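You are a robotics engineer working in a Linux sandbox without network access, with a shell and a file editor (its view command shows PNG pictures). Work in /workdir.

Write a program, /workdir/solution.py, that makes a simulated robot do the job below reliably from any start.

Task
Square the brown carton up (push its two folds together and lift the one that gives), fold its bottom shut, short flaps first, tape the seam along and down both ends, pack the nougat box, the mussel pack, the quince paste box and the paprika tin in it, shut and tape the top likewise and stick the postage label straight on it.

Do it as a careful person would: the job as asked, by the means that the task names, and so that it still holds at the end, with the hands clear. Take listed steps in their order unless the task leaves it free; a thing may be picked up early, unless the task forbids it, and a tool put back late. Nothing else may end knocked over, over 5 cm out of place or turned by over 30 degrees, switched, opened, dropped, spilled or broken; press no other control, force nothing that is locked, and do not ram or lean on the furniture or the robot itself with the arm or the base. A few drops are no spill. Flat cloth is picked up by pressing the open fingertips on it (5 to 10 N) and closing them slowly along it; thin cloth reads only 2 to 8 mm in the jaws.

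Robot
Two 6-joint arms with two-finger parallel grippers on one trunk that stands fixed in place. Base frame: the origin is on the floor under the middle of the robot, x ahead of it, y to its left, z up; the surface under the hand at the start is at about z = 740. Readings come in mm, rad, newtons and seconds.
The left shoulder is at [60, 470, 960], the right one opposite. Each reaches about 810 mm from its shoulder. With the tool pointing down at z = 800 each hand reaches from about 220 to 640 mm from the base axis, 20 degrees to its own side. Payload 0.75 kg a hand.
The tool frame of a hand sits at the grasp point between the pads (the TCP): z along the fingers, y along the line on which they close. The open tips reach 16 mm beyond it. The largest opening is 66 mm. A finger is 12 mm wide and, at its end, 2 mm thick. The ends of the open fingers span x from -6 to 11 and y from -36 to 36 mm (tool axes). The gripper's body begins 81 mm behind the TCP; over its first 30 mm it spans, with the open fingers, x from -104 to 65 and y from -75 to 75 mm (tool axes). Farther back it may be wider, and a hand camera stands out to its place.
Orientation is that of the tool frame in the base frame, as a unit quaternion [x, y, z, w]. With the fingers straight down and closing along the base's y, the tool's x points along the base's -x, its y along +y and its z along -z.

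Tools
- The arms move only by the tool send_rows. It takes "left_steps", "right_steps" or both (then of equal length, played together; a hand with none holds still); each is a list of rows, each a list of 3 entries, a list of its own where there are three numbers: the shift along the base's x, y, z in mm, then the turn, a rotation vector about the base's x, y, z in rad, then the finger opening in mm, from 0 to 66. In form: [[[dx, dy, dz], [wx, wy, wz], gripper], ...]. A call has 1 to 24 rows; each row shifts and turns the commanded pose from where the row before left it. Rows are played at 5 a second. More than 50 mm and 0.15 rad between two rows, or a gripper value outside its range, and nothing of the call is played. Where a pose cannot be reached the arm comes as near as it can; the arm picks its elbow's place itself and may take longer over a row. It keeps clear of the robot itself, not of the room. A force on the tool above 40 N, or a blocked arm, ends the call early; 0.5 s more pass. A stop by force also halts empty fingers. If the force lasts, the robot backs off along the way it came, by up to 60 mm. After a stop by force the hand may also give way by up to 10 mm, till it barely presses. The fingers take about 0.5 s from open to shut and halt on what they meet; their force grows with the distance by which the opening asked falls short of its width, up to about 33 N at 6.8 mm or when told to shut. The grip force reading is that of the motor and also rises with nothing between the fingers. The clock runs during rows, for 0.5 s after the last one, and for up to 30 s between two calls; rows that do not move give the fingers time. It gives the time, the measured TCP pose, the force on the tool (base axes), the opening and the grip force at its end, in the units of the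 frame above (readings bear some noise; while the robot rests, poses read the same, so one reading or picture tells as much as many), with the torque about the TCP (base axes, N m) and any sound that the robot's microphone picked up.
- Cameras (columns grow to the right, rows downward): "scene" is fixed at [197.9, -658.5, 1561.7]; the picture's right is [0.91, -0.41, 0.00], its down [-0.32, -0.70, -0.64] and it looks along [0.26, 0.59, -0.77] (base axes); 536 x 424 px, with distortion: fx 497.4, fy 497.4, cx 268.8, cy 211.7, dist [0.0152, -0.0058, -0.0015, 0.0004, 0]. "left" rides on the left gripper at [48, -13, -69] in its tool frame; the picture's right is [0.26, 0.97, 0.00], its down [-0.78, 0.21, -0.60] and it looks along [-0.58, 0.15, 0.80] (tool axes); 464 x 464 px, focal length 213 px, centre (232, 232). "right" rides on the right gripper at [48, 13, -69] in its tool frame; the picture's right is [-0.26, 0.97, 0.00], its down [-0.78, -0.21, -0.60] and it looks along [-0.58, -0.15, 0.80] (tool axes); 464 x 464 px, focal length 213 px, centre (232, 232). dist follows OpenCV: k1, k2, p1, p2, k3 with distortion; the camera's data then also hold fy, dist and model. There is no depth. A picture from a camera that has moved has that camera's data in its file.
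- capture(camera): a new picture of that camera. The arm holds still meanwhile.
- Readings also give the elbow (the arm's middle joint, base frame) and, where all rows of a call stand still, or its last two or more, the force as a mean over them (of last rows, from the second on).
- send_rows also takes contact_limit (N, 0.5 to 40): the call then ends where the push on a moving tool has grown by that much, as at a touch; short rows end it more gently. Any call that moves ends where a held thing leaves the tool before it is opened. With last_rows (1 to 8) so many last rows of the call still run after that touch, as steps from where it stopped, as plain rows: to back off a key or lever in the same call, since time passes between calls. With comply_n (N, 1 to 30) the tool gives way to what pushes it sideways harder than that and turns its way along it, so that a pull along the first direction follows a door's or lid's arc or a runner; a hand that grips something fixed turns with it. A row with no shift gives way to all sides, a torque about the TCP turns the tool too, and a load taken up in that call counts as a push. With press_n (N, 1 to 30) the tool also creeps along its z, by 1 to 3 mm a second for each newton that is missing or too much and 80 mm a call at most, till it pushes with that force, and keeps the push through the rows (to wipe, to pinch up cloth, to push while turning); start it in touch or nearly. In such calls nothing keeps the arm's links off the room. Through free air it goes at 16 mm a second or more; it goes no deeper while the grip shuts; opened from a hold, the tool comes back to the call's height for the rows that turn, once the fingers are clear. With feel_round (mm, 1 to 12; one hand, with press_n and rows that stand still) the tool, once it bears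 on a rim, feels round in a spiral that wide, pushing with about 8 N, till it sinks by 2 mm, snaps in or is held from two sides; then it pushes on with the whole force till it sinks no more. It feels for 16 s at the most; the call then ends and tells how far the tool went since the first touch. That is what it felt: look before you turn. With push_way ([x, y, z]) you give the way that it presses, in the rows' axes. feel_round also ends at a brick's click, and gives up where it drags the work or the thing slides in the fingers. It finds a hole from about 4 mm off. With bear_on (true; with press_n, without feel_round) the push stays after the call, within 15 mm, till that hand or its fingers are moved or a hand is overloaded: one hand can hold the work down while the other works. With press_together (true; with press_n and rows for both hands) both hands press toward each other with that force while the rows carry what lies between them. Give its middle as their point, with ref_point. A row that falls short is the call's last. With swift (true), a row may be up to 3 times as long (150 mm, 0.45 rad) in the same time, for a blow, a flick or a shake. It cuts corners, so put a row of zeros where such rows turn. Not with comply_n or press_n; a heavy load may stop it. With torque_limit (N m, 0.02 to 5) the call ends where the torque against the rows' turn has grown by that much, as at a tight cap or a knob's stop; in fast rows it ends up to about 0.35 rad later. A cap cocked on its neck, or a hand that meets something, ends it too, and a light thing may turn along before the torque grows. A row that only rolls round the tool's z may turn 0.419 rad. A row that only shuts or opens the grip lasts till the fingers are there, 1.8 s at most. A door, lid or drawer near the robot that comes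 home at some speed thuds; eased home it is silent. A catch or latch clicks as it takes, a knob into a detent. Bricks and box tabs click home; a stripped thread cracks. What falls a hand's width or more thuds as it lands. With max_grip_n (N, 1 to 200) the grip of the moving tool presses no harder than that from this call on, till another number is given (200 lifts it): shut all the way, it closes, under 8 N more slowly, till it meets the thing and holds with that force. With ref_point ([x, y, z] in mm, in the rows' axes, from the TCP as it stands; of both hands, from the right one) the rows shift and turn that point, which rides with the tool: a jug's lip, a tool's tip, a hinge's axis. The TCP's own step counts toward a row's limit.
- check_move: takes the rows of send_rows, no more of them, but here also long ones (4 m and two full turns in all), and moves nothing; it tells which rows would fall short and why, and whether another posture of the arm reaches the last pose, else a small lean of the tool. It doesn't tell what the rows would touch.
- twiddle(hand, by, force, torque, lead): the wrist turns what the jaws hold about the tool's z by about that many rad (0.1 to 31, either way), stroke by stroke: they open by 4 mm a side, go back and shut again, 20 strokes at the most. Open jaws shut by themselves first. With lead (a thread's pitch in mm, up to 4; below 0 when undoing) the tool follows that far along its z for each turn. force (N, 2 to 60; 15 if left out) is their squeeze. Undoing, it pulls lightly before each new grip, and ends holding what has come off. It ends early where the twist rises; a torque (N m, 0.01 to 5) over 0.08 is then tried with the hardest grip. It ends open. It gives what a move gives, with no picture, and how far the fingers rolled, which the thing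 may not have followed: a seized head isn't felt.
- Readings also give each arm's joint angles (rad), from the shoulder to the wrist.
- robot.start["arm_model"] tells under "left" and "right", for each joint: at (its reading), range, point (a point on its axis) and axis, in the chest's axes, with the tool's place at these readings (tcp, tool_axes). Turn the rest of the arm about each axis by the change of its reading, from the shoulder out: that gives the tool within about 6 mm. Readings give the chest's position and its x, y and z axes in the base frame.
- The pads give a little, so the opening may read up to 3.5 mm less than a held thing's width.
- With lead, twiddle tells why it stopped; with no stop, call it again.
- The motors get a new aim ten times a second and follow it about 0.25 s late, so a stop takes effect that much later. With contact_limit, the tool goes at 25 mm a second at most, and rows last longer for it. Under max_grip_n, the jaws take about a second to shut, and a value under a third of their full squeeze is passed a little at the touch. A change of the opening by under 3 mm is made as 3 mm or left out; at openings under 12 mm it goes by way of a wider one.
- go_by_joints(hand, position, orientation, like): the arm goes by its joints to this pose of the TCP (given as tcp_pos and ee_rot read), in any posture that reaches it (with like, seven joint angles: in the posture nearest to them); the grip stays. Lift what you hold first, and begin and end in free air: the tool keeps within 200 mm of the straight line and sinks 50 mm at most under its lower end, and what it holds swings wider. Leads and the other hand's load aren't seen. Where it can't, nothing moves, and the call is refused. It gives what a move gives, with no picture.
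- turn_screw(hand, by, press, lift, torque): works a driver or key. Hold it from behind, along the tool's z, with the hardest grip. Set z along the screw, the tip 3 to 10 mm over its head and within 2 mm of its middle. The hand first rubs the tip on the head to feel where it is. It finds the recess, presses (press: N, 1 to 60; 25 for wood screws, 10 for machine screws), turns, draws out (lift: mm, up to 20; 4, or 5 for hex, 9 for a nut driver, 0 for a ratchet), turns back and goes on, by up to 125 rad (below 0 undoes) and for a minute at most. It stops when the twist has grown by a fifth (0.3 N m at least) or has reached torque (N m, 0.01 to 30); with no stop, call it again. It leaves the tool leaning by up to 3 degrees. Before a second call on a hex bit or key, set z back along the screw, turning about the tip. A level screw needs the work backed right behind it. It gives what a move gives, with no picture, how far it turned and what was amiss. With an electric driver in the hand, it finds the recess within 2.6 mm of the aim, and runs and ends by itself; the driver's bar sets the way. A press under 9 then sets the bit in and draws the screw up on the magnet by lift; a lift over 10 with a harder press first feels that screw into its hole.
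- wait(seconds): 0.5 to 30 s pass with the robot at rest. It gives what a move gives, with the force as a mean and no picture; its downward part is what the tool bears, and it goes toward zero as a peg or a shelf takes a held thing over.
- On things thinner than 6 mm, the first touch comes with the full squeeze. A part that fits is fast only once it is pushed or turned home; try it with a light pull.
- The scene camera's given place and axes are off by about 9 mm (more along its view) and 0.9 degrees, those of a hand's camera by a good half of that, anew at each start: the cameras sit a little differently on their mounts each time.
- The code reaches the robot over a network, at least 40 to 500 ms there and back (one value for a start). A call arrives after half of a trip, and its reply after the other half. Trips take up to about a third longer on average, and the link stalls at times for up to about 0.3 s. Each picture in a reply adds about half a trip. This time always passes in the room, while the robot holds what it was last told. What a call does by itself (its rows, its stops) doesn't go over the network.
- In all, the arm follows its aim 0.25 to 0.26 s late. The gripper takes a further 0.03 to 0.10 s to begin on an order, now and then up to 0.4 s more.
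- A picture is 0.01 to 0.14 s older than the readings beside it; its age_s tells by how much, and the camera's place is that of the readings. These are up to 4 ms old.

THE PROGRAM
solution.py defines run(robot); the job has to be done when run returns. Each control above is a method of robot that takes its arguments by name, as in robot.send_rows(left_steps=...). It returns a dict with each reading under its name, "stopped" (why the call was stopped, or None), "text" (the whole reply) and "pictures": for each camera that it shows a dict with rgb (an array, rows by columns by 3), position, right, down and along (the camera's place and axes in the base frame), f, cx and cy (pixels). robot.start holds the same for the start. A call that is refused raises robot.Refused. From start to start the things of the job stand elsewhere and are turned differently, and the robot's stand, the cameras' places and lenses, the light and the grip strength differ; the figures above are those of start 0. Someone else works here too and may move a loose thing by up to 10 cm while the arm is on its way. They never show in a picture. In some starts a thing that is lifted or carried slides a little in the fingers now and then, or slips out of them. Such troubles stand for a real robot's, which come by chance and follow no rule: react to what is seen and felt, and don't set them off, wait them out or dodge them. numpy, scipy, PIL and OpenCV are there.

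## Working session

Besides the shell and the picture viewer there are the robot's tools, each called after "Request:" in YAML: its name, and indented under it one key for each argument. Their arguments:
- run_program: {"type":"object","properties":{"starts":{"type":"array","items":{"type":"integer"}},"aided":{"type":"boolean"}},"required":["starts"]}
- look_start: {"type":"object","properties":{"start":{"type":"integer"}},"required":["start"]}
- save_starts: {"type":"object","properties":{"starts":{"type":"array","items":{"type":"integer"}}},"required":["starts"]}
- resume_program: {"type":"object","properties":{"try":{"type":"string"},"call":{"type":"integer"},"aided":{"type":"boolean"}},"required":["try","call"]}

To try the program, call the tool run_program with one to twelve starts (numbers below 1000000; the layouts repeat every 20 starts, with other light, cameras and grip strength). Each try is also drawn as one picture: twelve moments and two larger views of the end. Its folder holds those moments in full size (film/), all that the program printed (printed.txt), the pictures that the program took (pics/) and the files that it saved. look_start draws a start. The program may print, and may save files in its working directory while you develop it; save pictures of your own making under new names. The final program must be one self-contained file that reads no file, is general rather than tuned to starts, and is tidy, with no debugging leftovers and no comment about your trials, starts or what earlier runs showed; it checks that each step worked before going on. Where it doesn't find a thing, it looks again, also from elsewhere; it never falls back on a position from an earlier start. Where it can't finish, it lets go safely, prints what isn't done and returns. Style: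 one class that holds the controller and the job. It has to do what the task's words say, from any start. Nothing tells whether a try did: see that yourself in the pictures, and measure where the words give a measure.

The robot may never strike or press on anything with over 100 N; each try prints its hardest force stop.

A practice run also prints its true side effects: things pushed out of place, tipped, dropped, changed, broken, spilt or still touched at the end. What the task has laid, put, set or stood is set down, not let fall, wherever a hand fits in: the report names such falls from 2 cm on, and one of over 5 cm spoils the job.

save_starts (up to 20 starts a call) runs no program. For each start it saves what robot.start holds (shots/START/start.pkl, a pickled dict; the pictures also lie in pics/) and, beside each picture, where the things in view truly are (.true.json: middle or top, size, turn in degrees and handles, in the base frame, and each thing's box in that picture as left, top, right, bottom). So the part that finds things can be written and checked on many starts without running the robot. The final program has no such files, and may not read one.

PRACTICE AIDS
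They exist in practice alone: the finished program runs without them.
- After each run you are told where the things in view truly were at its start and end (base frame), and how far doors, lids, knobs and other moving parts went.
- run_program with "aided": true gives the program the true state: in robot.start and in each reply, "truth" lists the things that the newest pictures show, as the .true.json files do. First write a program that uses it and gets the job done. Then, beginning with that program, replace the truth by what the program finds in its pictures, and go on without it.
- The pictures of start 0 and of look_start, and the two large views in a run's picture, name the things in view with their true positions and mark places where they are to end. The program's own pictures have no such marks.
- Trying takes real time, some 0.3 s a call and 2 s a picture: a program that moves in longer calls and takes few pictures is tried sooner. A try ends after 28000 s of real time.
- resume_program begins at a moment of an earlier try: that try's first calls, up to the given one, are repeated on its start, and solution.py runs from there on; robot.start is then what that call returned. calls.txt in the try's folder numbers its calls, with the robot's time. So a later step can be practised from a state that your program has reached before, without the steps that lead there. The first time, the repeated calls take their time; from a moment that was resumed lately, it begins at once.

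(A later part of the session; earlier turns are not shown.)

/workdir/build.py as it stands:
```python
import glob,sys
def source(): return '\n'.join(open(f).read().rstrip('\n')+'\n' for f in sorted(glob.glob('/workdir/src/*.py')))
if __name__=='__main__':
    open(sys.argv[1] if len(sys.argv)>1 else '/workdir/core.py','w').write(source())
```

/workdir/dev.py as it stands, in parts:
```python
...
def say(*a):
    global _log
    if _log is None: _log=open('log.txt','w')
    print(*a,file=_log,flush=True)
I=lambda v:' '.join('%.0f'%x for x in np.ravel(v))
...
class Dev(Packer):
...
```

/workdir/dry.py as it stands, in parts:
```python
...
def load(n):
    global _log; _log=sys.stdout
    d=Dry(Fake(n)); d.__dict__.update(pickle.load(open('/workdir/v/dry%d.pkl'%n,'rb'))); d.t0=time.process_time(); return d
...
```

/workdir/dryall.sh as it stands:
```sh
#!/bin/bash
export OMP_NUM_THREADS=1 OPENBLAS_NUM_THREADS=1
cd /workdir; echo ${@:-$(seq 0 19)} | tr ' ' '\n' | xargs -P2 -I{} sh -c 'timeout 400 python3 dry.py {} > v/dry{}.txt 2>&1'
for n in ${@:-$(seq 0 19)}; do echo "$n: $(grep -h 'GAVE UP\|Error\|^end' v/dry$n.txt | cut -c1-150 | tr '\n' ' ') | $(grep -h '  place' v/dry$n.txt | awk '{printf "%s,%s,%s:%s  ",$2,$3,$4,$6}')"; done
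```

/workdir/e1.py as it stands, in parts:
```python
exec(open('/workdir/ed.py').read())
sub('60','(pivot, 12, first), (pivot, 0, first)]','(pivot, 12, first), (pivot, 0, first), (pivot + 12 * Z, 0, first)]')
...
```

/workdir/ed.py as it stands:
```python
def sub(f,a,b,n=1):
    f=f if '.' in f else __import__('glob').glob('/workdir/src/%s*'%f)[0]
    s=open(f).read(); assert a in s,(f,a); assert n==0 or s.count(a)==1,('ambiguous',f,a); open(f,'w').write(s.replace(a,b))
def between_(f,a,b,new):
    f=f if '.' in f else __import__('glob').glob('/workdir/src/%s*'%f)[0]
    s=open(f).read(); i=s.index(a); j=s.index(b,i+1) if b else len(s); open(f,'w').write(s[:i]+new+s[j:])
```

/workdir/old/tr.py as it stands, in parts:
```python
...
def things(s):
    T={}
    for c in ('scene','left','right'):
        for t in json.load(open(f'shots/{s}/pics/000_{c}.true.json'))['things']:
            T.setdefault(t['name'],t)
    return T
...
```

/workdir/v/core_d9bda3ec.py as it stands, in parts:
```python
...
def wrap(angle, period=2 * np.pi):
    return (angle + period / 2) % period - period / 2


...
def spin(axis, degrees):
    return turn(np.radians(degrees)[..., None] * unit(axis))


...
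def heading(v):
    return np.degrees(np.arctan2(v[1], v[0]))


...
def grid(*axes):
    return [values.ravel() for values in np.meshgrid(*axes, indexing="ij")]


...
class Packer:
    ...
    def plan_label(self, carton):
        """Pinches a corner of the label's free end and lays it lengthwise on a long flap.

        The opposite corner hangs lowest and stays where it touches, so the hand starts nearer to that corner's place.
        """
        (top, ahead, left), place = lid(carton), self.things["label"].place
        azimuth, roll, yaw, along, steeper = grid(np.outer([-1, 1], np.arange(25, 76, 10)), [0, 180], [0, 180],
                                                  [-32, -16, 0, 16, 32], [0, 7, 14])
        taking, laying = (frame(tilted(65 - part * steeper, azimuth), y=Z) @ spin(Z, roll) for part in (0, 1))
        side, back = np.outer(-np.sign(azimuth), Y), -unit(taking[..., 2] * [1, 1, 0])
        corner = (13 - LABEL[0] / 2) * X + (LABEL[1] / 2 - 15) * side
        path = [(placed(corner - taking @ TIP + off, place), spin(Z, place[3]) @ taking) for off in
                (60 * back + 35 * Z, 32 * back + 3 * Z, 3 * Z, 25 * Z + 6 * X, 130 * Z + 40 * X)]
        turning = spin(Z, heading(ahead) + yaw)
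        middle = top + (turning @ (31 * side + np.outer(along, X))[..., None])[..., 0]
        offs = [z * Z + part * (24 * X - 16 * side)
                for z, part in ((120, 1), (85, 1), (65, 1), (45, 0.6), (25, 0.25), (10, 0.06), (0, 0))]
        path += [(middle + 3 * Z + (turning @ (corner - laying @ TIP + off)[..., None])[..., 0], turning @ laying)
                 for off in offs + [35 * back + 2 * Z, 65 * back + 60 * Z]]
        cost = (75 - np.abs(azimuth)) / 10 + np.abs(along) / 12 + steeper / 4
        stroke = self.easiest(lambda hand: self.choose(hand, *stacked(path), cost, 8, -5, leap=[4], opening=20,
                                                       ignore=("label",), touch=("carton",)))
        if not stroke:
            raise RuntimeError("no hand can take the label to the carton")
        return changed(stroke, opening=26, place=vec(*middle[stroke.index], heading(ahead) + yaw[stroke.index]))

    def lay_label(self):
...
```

View /workdir/v/m.png

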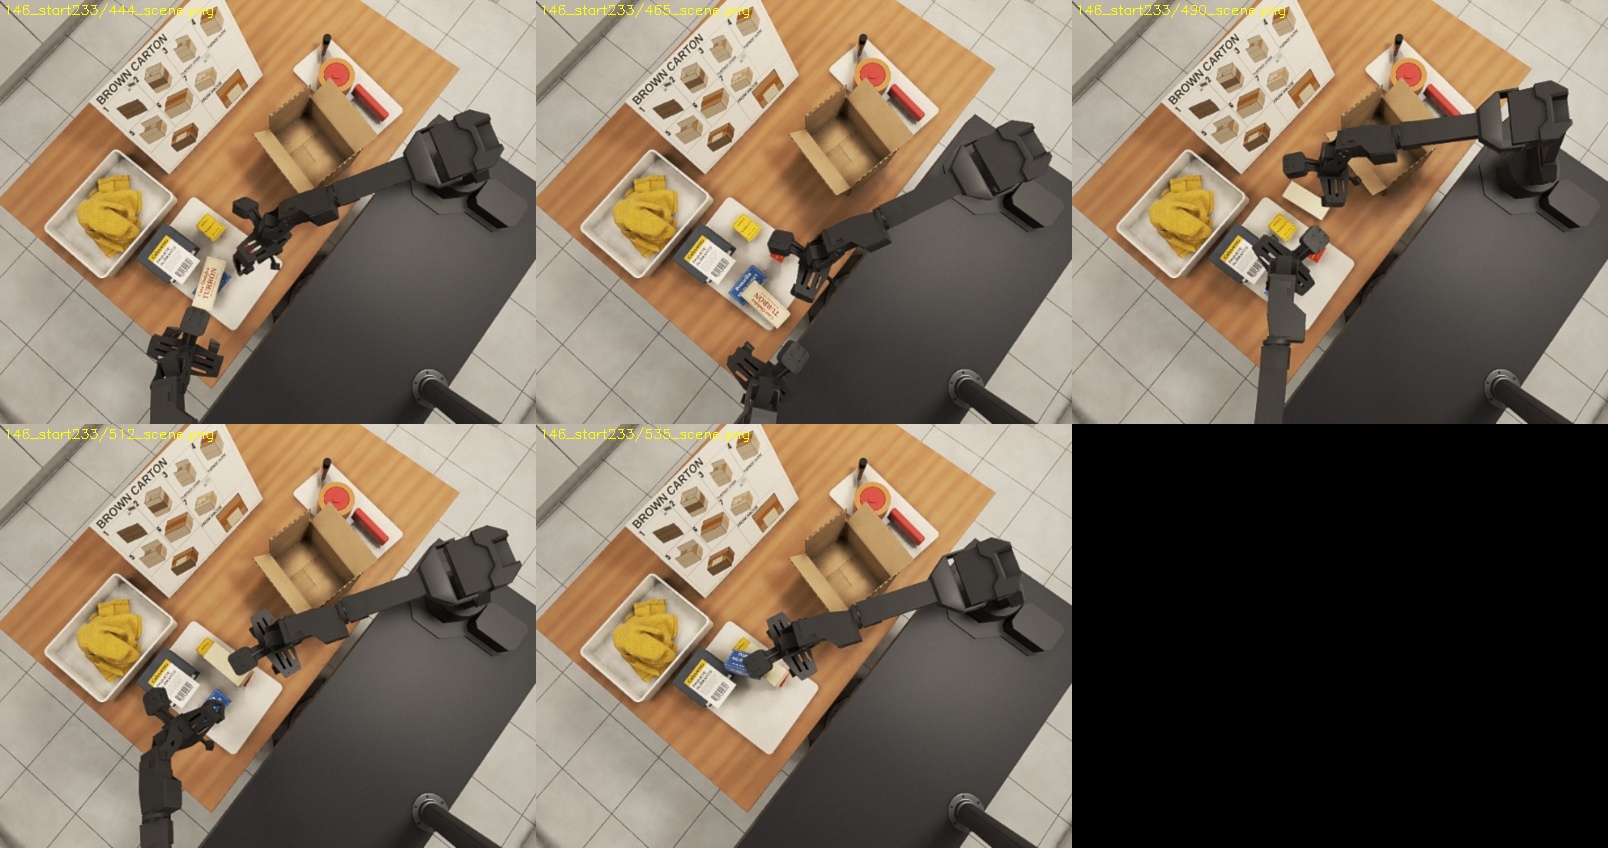

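```bash
cd /workdir; export OMP_NUM_THREADS=1 OPENBLAS_NUM_THREADS=1; cat > /tmp/l.py <<'EOF'
import sys; sys.argv=sys.argv[:1]
exec(open('/workdir/dry.py').read())
G=np.column_stack(grid(np.outer([-1, 1], np.arange(25, 76, 10)), [0, 180], [0, 180],[-32, -16, 0, 16, 32], [0, 7, 14]))
for n in range(20):
    d=pickle.load(open('/workdir/v/dry%d.pkl'%n,'rb')); s,t=d['homes']['label']
    print(n,s.hand,'az roll yaw along steeper',G[s.index],'label yaw %.0f'%t.place[3],'-> %.0f'%s.place[3])
import glob
for r in ('142_start229','143_start233','141_start236'):
    print(r,open('/workdir/runs/%s/log.txt'%r).read()[-1900:])
EOF
python3 /tmp/l.py | cut -c1-170
```

```text
0 left az roll yaw along steeper [-65 180   0   0   0] label yaw 0 -> -26
1 left az roll yaw along steeper [-65 180   0   0   0] label yaw 0 -> -20
2 left az roll yaw along steeper [-25   0   0   0   0] label yaw 81 -> -23
3 left az roll yaw along steeper [-65 180   0   0   0] label yaw 1 -> -21
4 left az roll yaw along steeper [-65 180   0   0   0] label yaw 1 -> -22
5 left az roll yaw along steeper [ 75 180 180   0   7] label yaw 262 -> 181
6 left az roll yaw along steeper [ 65 180 180   0   0] label yaw 175 -> 190
7 left az roll yaw along steeper [-25   0   0   0   0] label yaw 280 -> -23
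8 left az roll yaw along steeper [-65 180   0   0   0] label yaw 357 -> -22
9 left az roll yaw along steeper [-65 180   0   0   0] label yaw 77 -> -22
10 right az roll yaw along steeper [-25 180   0   0   0] label yaw 81 -> -26
11 left az roll yaw along steeper [ 75 180 180   0   7] label yaw 180 -> 182
12 left az roll yaw along steeper [ 65 180 180   0   0] label yaw 178 -> 188
13 left az roll yaw along steeper [-65 180   0   0   0] label yaw 3 -> -21
14 left az roll yaw along steeper [ 65   0 180   0   0] label yaw 262 -> 188
15 left az roll yaw along steeper [-65 180   0   0   0] label yaw -1 -> -26
16 right az roll yaw along steeper [-55   0 180   0   0] label yaw 177 -> 152
17 left az roll yaw along steeper [-65 180   0   0   0] label yaw -2 -> -22
18 left az roll yaw along steeper [-25 180   0   0   0] label yaw 272 -> -23
19 left az roll yaw along steeper [ 75 180 180   0   0] label yaw 271 -> 188
142_start229 loaded /workdir/runs/135_start229/ck_1502.50.pkl
   [729] spot label moved 1.0 e 0.65 c 0.45 460 298 822 77 err 2 -0 0 -0.4 tilt 0
    [730] approach:1524 l 381 251 830 e -1 0 -2 F -5 6 6 gap 25.9 
   [735] fit 0.41 c 380 -144 789 yaw 159.0 up -0 100 0 th 90 fl 90 90 90 90 | 90 90 90 90 (lrs, 0 s)
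         true    c 380 -146 789 yaw 158.6 up -0 100 0 th 89 fl 90 90 90 90 | 90 91 90 91  err 0 2 1 0.3
    [736] grasp:1554 l 413 259 830 e -0 1 -2 F -5 5 6 gap 25.9 
    [739] grasp:1558 l 415 256 837 e 2 -2 5 F -2 3 2 gap 0.2 
    [740] grasp:1566 l 415 263 853 e 0 0 -1 F 5 -8 -8 gap 0.0 
    [741] grasp:1567 l 422 297 955 e -0 1 -4 F -0 -2 -7 gap 0.0 
    [750] lay_label:2540 l 359 -68 856 e 3 -2 6 F -1 3 10 gap 0.0 
    [751] let_go:1570 l 359 -68 856 e 3 -2 7 F 2 -4 -0 gap 11.8 
    [752] lay_label:2542 l 354 -31 849 e -0 1 -2 F 6 -8 -6 gap 12.0 
    [753] lay_label:2543 l 351 1 905 e 0 3 -5 F 8 -10 -7 gap 12.0 
   [758] fit 0.38 c 380 -145 789 yaw 158.7 up -0 100 0 th 90 fl 90 90 90 90 | 90 90 90 90 (lrs, 0 s)
         true    c 380 -145 789 yaw 158.0 up 0 100 0 th 89 fl 90 90 90 90 | 90 91 90 90  err 0 -0 1 0.7
   [763] spot label moved 6.3 e 0.77 c 0.48 396 -116 840 -20 err -0 -0 1 -0.2 tilt 0
LABEL ERR 2.3 own 1.4 [840.0, 841.0] -5 50 33

143_start233 loaded /workdir/runs/135_start233/ck_1459.10.pkl
   [674] spot label moved 0.8 e 0.66 c 0.55 485 161 822 2 err 0 0 0 -0.1 tilt 0
    [675] approach:1524 l 419 223 828 e 0 0 -4 F -7 3 6 gap 25.8 
   [681] fit 0.37 c 380 -159 789 yaw 160.5 up 0 100 0 th 90 fl 90 90 90 90 | 90 90 90 90 (lrs, 0 s)
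         true    c 380 -158 788 yaw 159.1 up 0 100 0 th 89 fl 90 90 90 90 | 90 92 90 93  err -0 -0 1 1.4
    [682] grasp:1554 l 432 195 831 e -1 0 -1 F -9 4 6 gap 25.8 
    [683] grasp:1558 l 434 193 836 e 1 -2 4 F -8 7 9 gap 0.0 
    [684] grasp:1566 l 439 196 852 e -1 1 -2 F -4 0 -8 gap 0.0 
    [685] grasp:1567 l 474 199 956 e 0 3 -3 F -1 0 -7 gap 0.0 
    [689] lay_label:2540 l 360 -80 854 e 3 -1 5 F 0 -0 8 gap 0.0 
    [690] let_go:1570 l 359 -80 853 e 3 -2 4 F 0 -1 6 gap 11.4 
    [691] lay_label:2542 l 354 -44 848 e 1 -0 -3 F 8 -11 -7 gap 12.2 
    [692] lay_label:2543 l 351 -15 904 e 1 -1 -6 F 8 -10 -6 gap 12.2 
   [697] fit 0.35 c 381 -157 789 yaw 158.9 up 0 100 0 th 90 fl 90 90 90 90 | 90 90 90 90 (lrs, 0 s)
         true    c 380 -158 788 yaw 158.9 up 0 100 0 th 89 fl 90 90 90 90 | 90 92 90 92  err 1 0 1 -0.0
   [702] spot label moved 6.9 e 0.81 c 0.53 395 -127 840 -18 err 0 -1 -0 -0.0 tilt 0
LABEL ERR 3.5 own 3.5 [839.0, 842.0] -3 51 35

141_start236 loaded /workdir/runs/135_start236/ck_1727.40.pkl
   [863] spot label moved 2.0 e 0.73 c 0.62 378 -0 822 178 err -1 -2 0 0.2 tilt 0
    [864] approach:1524 l 437 65 831 e -0 -0 -1 F -11 7 5 gap 25.8 
   [867] fit 0.38 c 357 -170 789 yaw 178.4 up -0 100 -0 th 90 fl 90 90 90 90 | 90 90 90 90 (lrs, 0 s)
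         true    c 360 -170 789 yaw 178.9 up -0 100 -0 th 89 fl 90 90 90 90 | 90 90 90 90  err -2 -0 1 -0.5
    [868] grasp:1554 l 429 36 831 e 1 1 -1 F -10 8 5 gap 25.8 
    [869] grasp:1558 l 429 33 834 e 2 -1 2 F -7 8 10 gap 0.3 
    [870] grasp:1566 l 421 35 849 e -1 1 -4 F 12 -7 -7 gap 0.0 
    [871] grasp:1567 l 386 35 957 e -1 -2 -1 F 11 -8 -4 gap 0.0 
    [873] lay_label:2540 l 408 -104 853 e 0 -1 4 F -14 16 7 gap 0.0 
    [874] let_go:1570 l 408 -104 852 e 1 -1 3 F 0 1 6 gap 11.2 
    [875] lay_label:2542 l 417 -69 849 e -0 1 -2 F 14 -14 -8 gap 12.0 
    [876] lay_label:2543 l 424 -39 906 e -1 1 -3 F 14 -12 -6 gap 12.0 
   [881] fit 0.39 c 360 -168 789 yaw -179.4 up -0 100 -0 th 90 fl 90 90 90 90 | 90 90 90 90 (lrs, 1 s)
         true    c 361 -167 788 yaw -179.7 up 0 100 0 th 89 fl 90 90 90 90 | 90 90 90 90  err -1 -1 1 0.4
   [886] spot label moved 6.7 e 0.82 c 0.56 359 -133 840 178 err -0 0 -0 -0.1 tilt 0
LABEL ERR -1.8 own -2.3 [839.0, 842.0] 2 51 34
```

```bash
cd /workdir; cat > /tmp/e.py <<'EOF'
exec(open('/workdir/ed.py').read())
sub('80','''        The opposite corner hangs lowest and stays where it touches, so the hand starts nearer to that corner's place.
''','''        The opposite corner hangs lowest and stays where it touches, so the hand starts nearer to that corner's place.
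        A label that is taken from the side swings round a little, so the hand is turned the other way.
''')
sub('80','''turning = spin(Z, heading(ahead) + yaw)''','''turning = spin(Z, heading(ahead) + yaw + azimuth / 28)''')
EOF
python3 /tmp/e.py; cat > solution.py <<'EOF'
exec(open('/workdir/dev.py').read())
def run(robot):
    d=Dev(robot); d.probing=False; d.verbose=True
    try:
        d.lay_label(); t=d.truth['postage label']
        say('LABEL ERR %.1f'%wrap(t['yaw']+90-heading(d.k.rot[:,0]),180),'own %.1f'%wrap(d.things['label'].place[3]-heading(d.carton.rot[:,0]),180),t['foot_top_z'],I((vec(*t['centre'])-d.k.pos)@d.k.rot))
    except Exception: say(traceback.format_exc())
EOF
cp solution.py x_lab2.py
```

```text
(no output)
```

Request:
resume_program:
  try: "135_start233"
  call: 672
  aided: true

```text
start 233: the program ran to its end; ended at 1510 s after 29 calls; force stops 0; side effects: none; picture: runs/147_start233/film.png
truly, at the start (base frame, mm): nougat box middle [290.0, 135.0, 759.0], turned -86.0 degrees; brown carton inside top [402.0, -175.0, 816.0], turned -121.0 degrees; mussel pack middle [374.0, 154.0, 762.0], turned -91.0 degrees; quince paste box middle [479.0, 33.0, 766.0], turned -92.0 degrees; paprika tin middle [360.0, 28.0, 781.0], turned -82.0 degrees; postage label middle [489.0, 158.0, 823.0], turned -88.0 degrees; brown carton left bottom flap middle [386.0, -127.0, 748.0], turned to 0.0 degrees (shut 90.0, open 0.0); parcel board middle [416.0, 105.0, 744.0], turned -88.0 degrees; brown carton front bottom flap middle [365.0, -153.0, 742.0], turned to 0.0 degrees (shut 90.0, open 0.0); brown carton back bottom flap middle [290.0, -277.0, 751.0], turned to 0.0 degrees (shut 90.0, open 0.0); brown carton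 left wall middle [455.0, -169.0, 748.0], turned to 2.0 degrees (shut 90.0, open 0.0); brown carton back wall middle [363.0, -321.0, 751.0], turned to 178.0 degrees (shut 90.0, open 0.0); label feeder middle [515.0, 159.0, 785.0], turned -88.0 degrees; brown carton left top flap middle [525.0, -211.0, 748.0], turned to 0.0 degrees (shut 90.0, open 0.0); brown carton front top flap middle [511.0, -241.0, 742.0], turned to 0.0 degrees (shut 90.0, open 0.0); brown carton back top flap middle [436.0, -365.0, 751.0], turned to 0.0 degrees (shut 90.0, open 0.0)
truly, at the end (base frame, mm): brown carton middle [356.0, -229.0, 790.0], turned 159.0 degrees; postage label middle [395.0, -128.0, 840.0], turned -112.0 degrees; brown carton front top flap middle [370.0, -195.0, 838.0], turned to 90.5 degrees (shut 90.0, open 0.0); brown carton right top flap middle [317.0, -134.0, 833.0], turned to 91.6 degrees (shut 90.0, open 0.0); brown carton back top flap middle [394.0, -124.0, 838.0], turned to 90.4 degrees (shut 90.0, open 0.0); brown carton left top flap middle [447.0, -185.0, 833.0], turned to 92.2 degrees (shut 90.0, open 0.0); brown carton back wall middle [407.0, -90.0, 790.0], turned to 91.3 degrees (shut 90.0, open 0.0); brown carton right wall middle [282.0, -121.0, 790.0], turned to 88.7 degrees (shut 90.0, open 0.0); brown carton left wall middle [481.0, -198.0, 790.0], turned to 88.7 degrees (shut 90.0, open 0.0); parcel board middle [416.0, 105.0, 744.0], turned -88.0 degrees; label feeder middle [515.0, 159.0, 785.0], turned -87.0 degrees; red tape gun middle [434.0, -542.0, 777.0], turned -9.0 degrees
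truly, parts that move: brown carton left bottom flap turns from 90 (shut) to 0 (open) degrees: 0 at the start, 0 to 0 on the way, 0 at the end; brown carton front bottom flap turns from 90 (shut) to 0 (open) degrees: 0 at the start, 0 to 0 on the way, 0 at the end; brown carton back bottom flap turns from 90 (shut) to 0 (open) degrees: 0 at the start, 0 to 0 on the way, 0 at the end; brown carton left wall turns from 90 (shut) to 0 (open) degrees: 2 at the start, 2 to 88.7 on the way, 88.7 at the end; brown carton back wall turns from 90 (shut) to 0 (open) degrees: 178 at the start, 91.3 to 178 on the way, 91.3 at the end; brown carton left top flap turns from 90 (shut) to 0 (open) degrees: 0 at the start, 0 to 92.9 on the way, 92.2 at the end; brown carton front top flap turns from 90 (shut) to 0 (open) degrees: 0 at the start, 0 to 90.5 on the way, 90.5 at the end; brown carton back top flap turns from 90 (shut) to 0 (open) degrees: 0 at the start, 0 to 90.4 on the way, 90.4 at the end
```

```bash
cd /workdir; export OMP_NUM_THREADS=1 OPENBLAS_NUM_THREADS=1; python3 build.py solution.py; cp solution.py old/solution_148.py; cp -r src old/src_148; ./dryall.sh 10 16 | cut -c1-100
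```

```text
10: end t 1209 calls 625 cpu 85  | 354,-345,-88:11.4  414,-292,-83:2.4  364,-238,-22:9.0  371,-227,-
16: end t 1274 calls 662 cpu 120  | 436,-296,-56:9.9  439,-228,-68:0.7  380,-185,-20:7.6  363,-215,1
```

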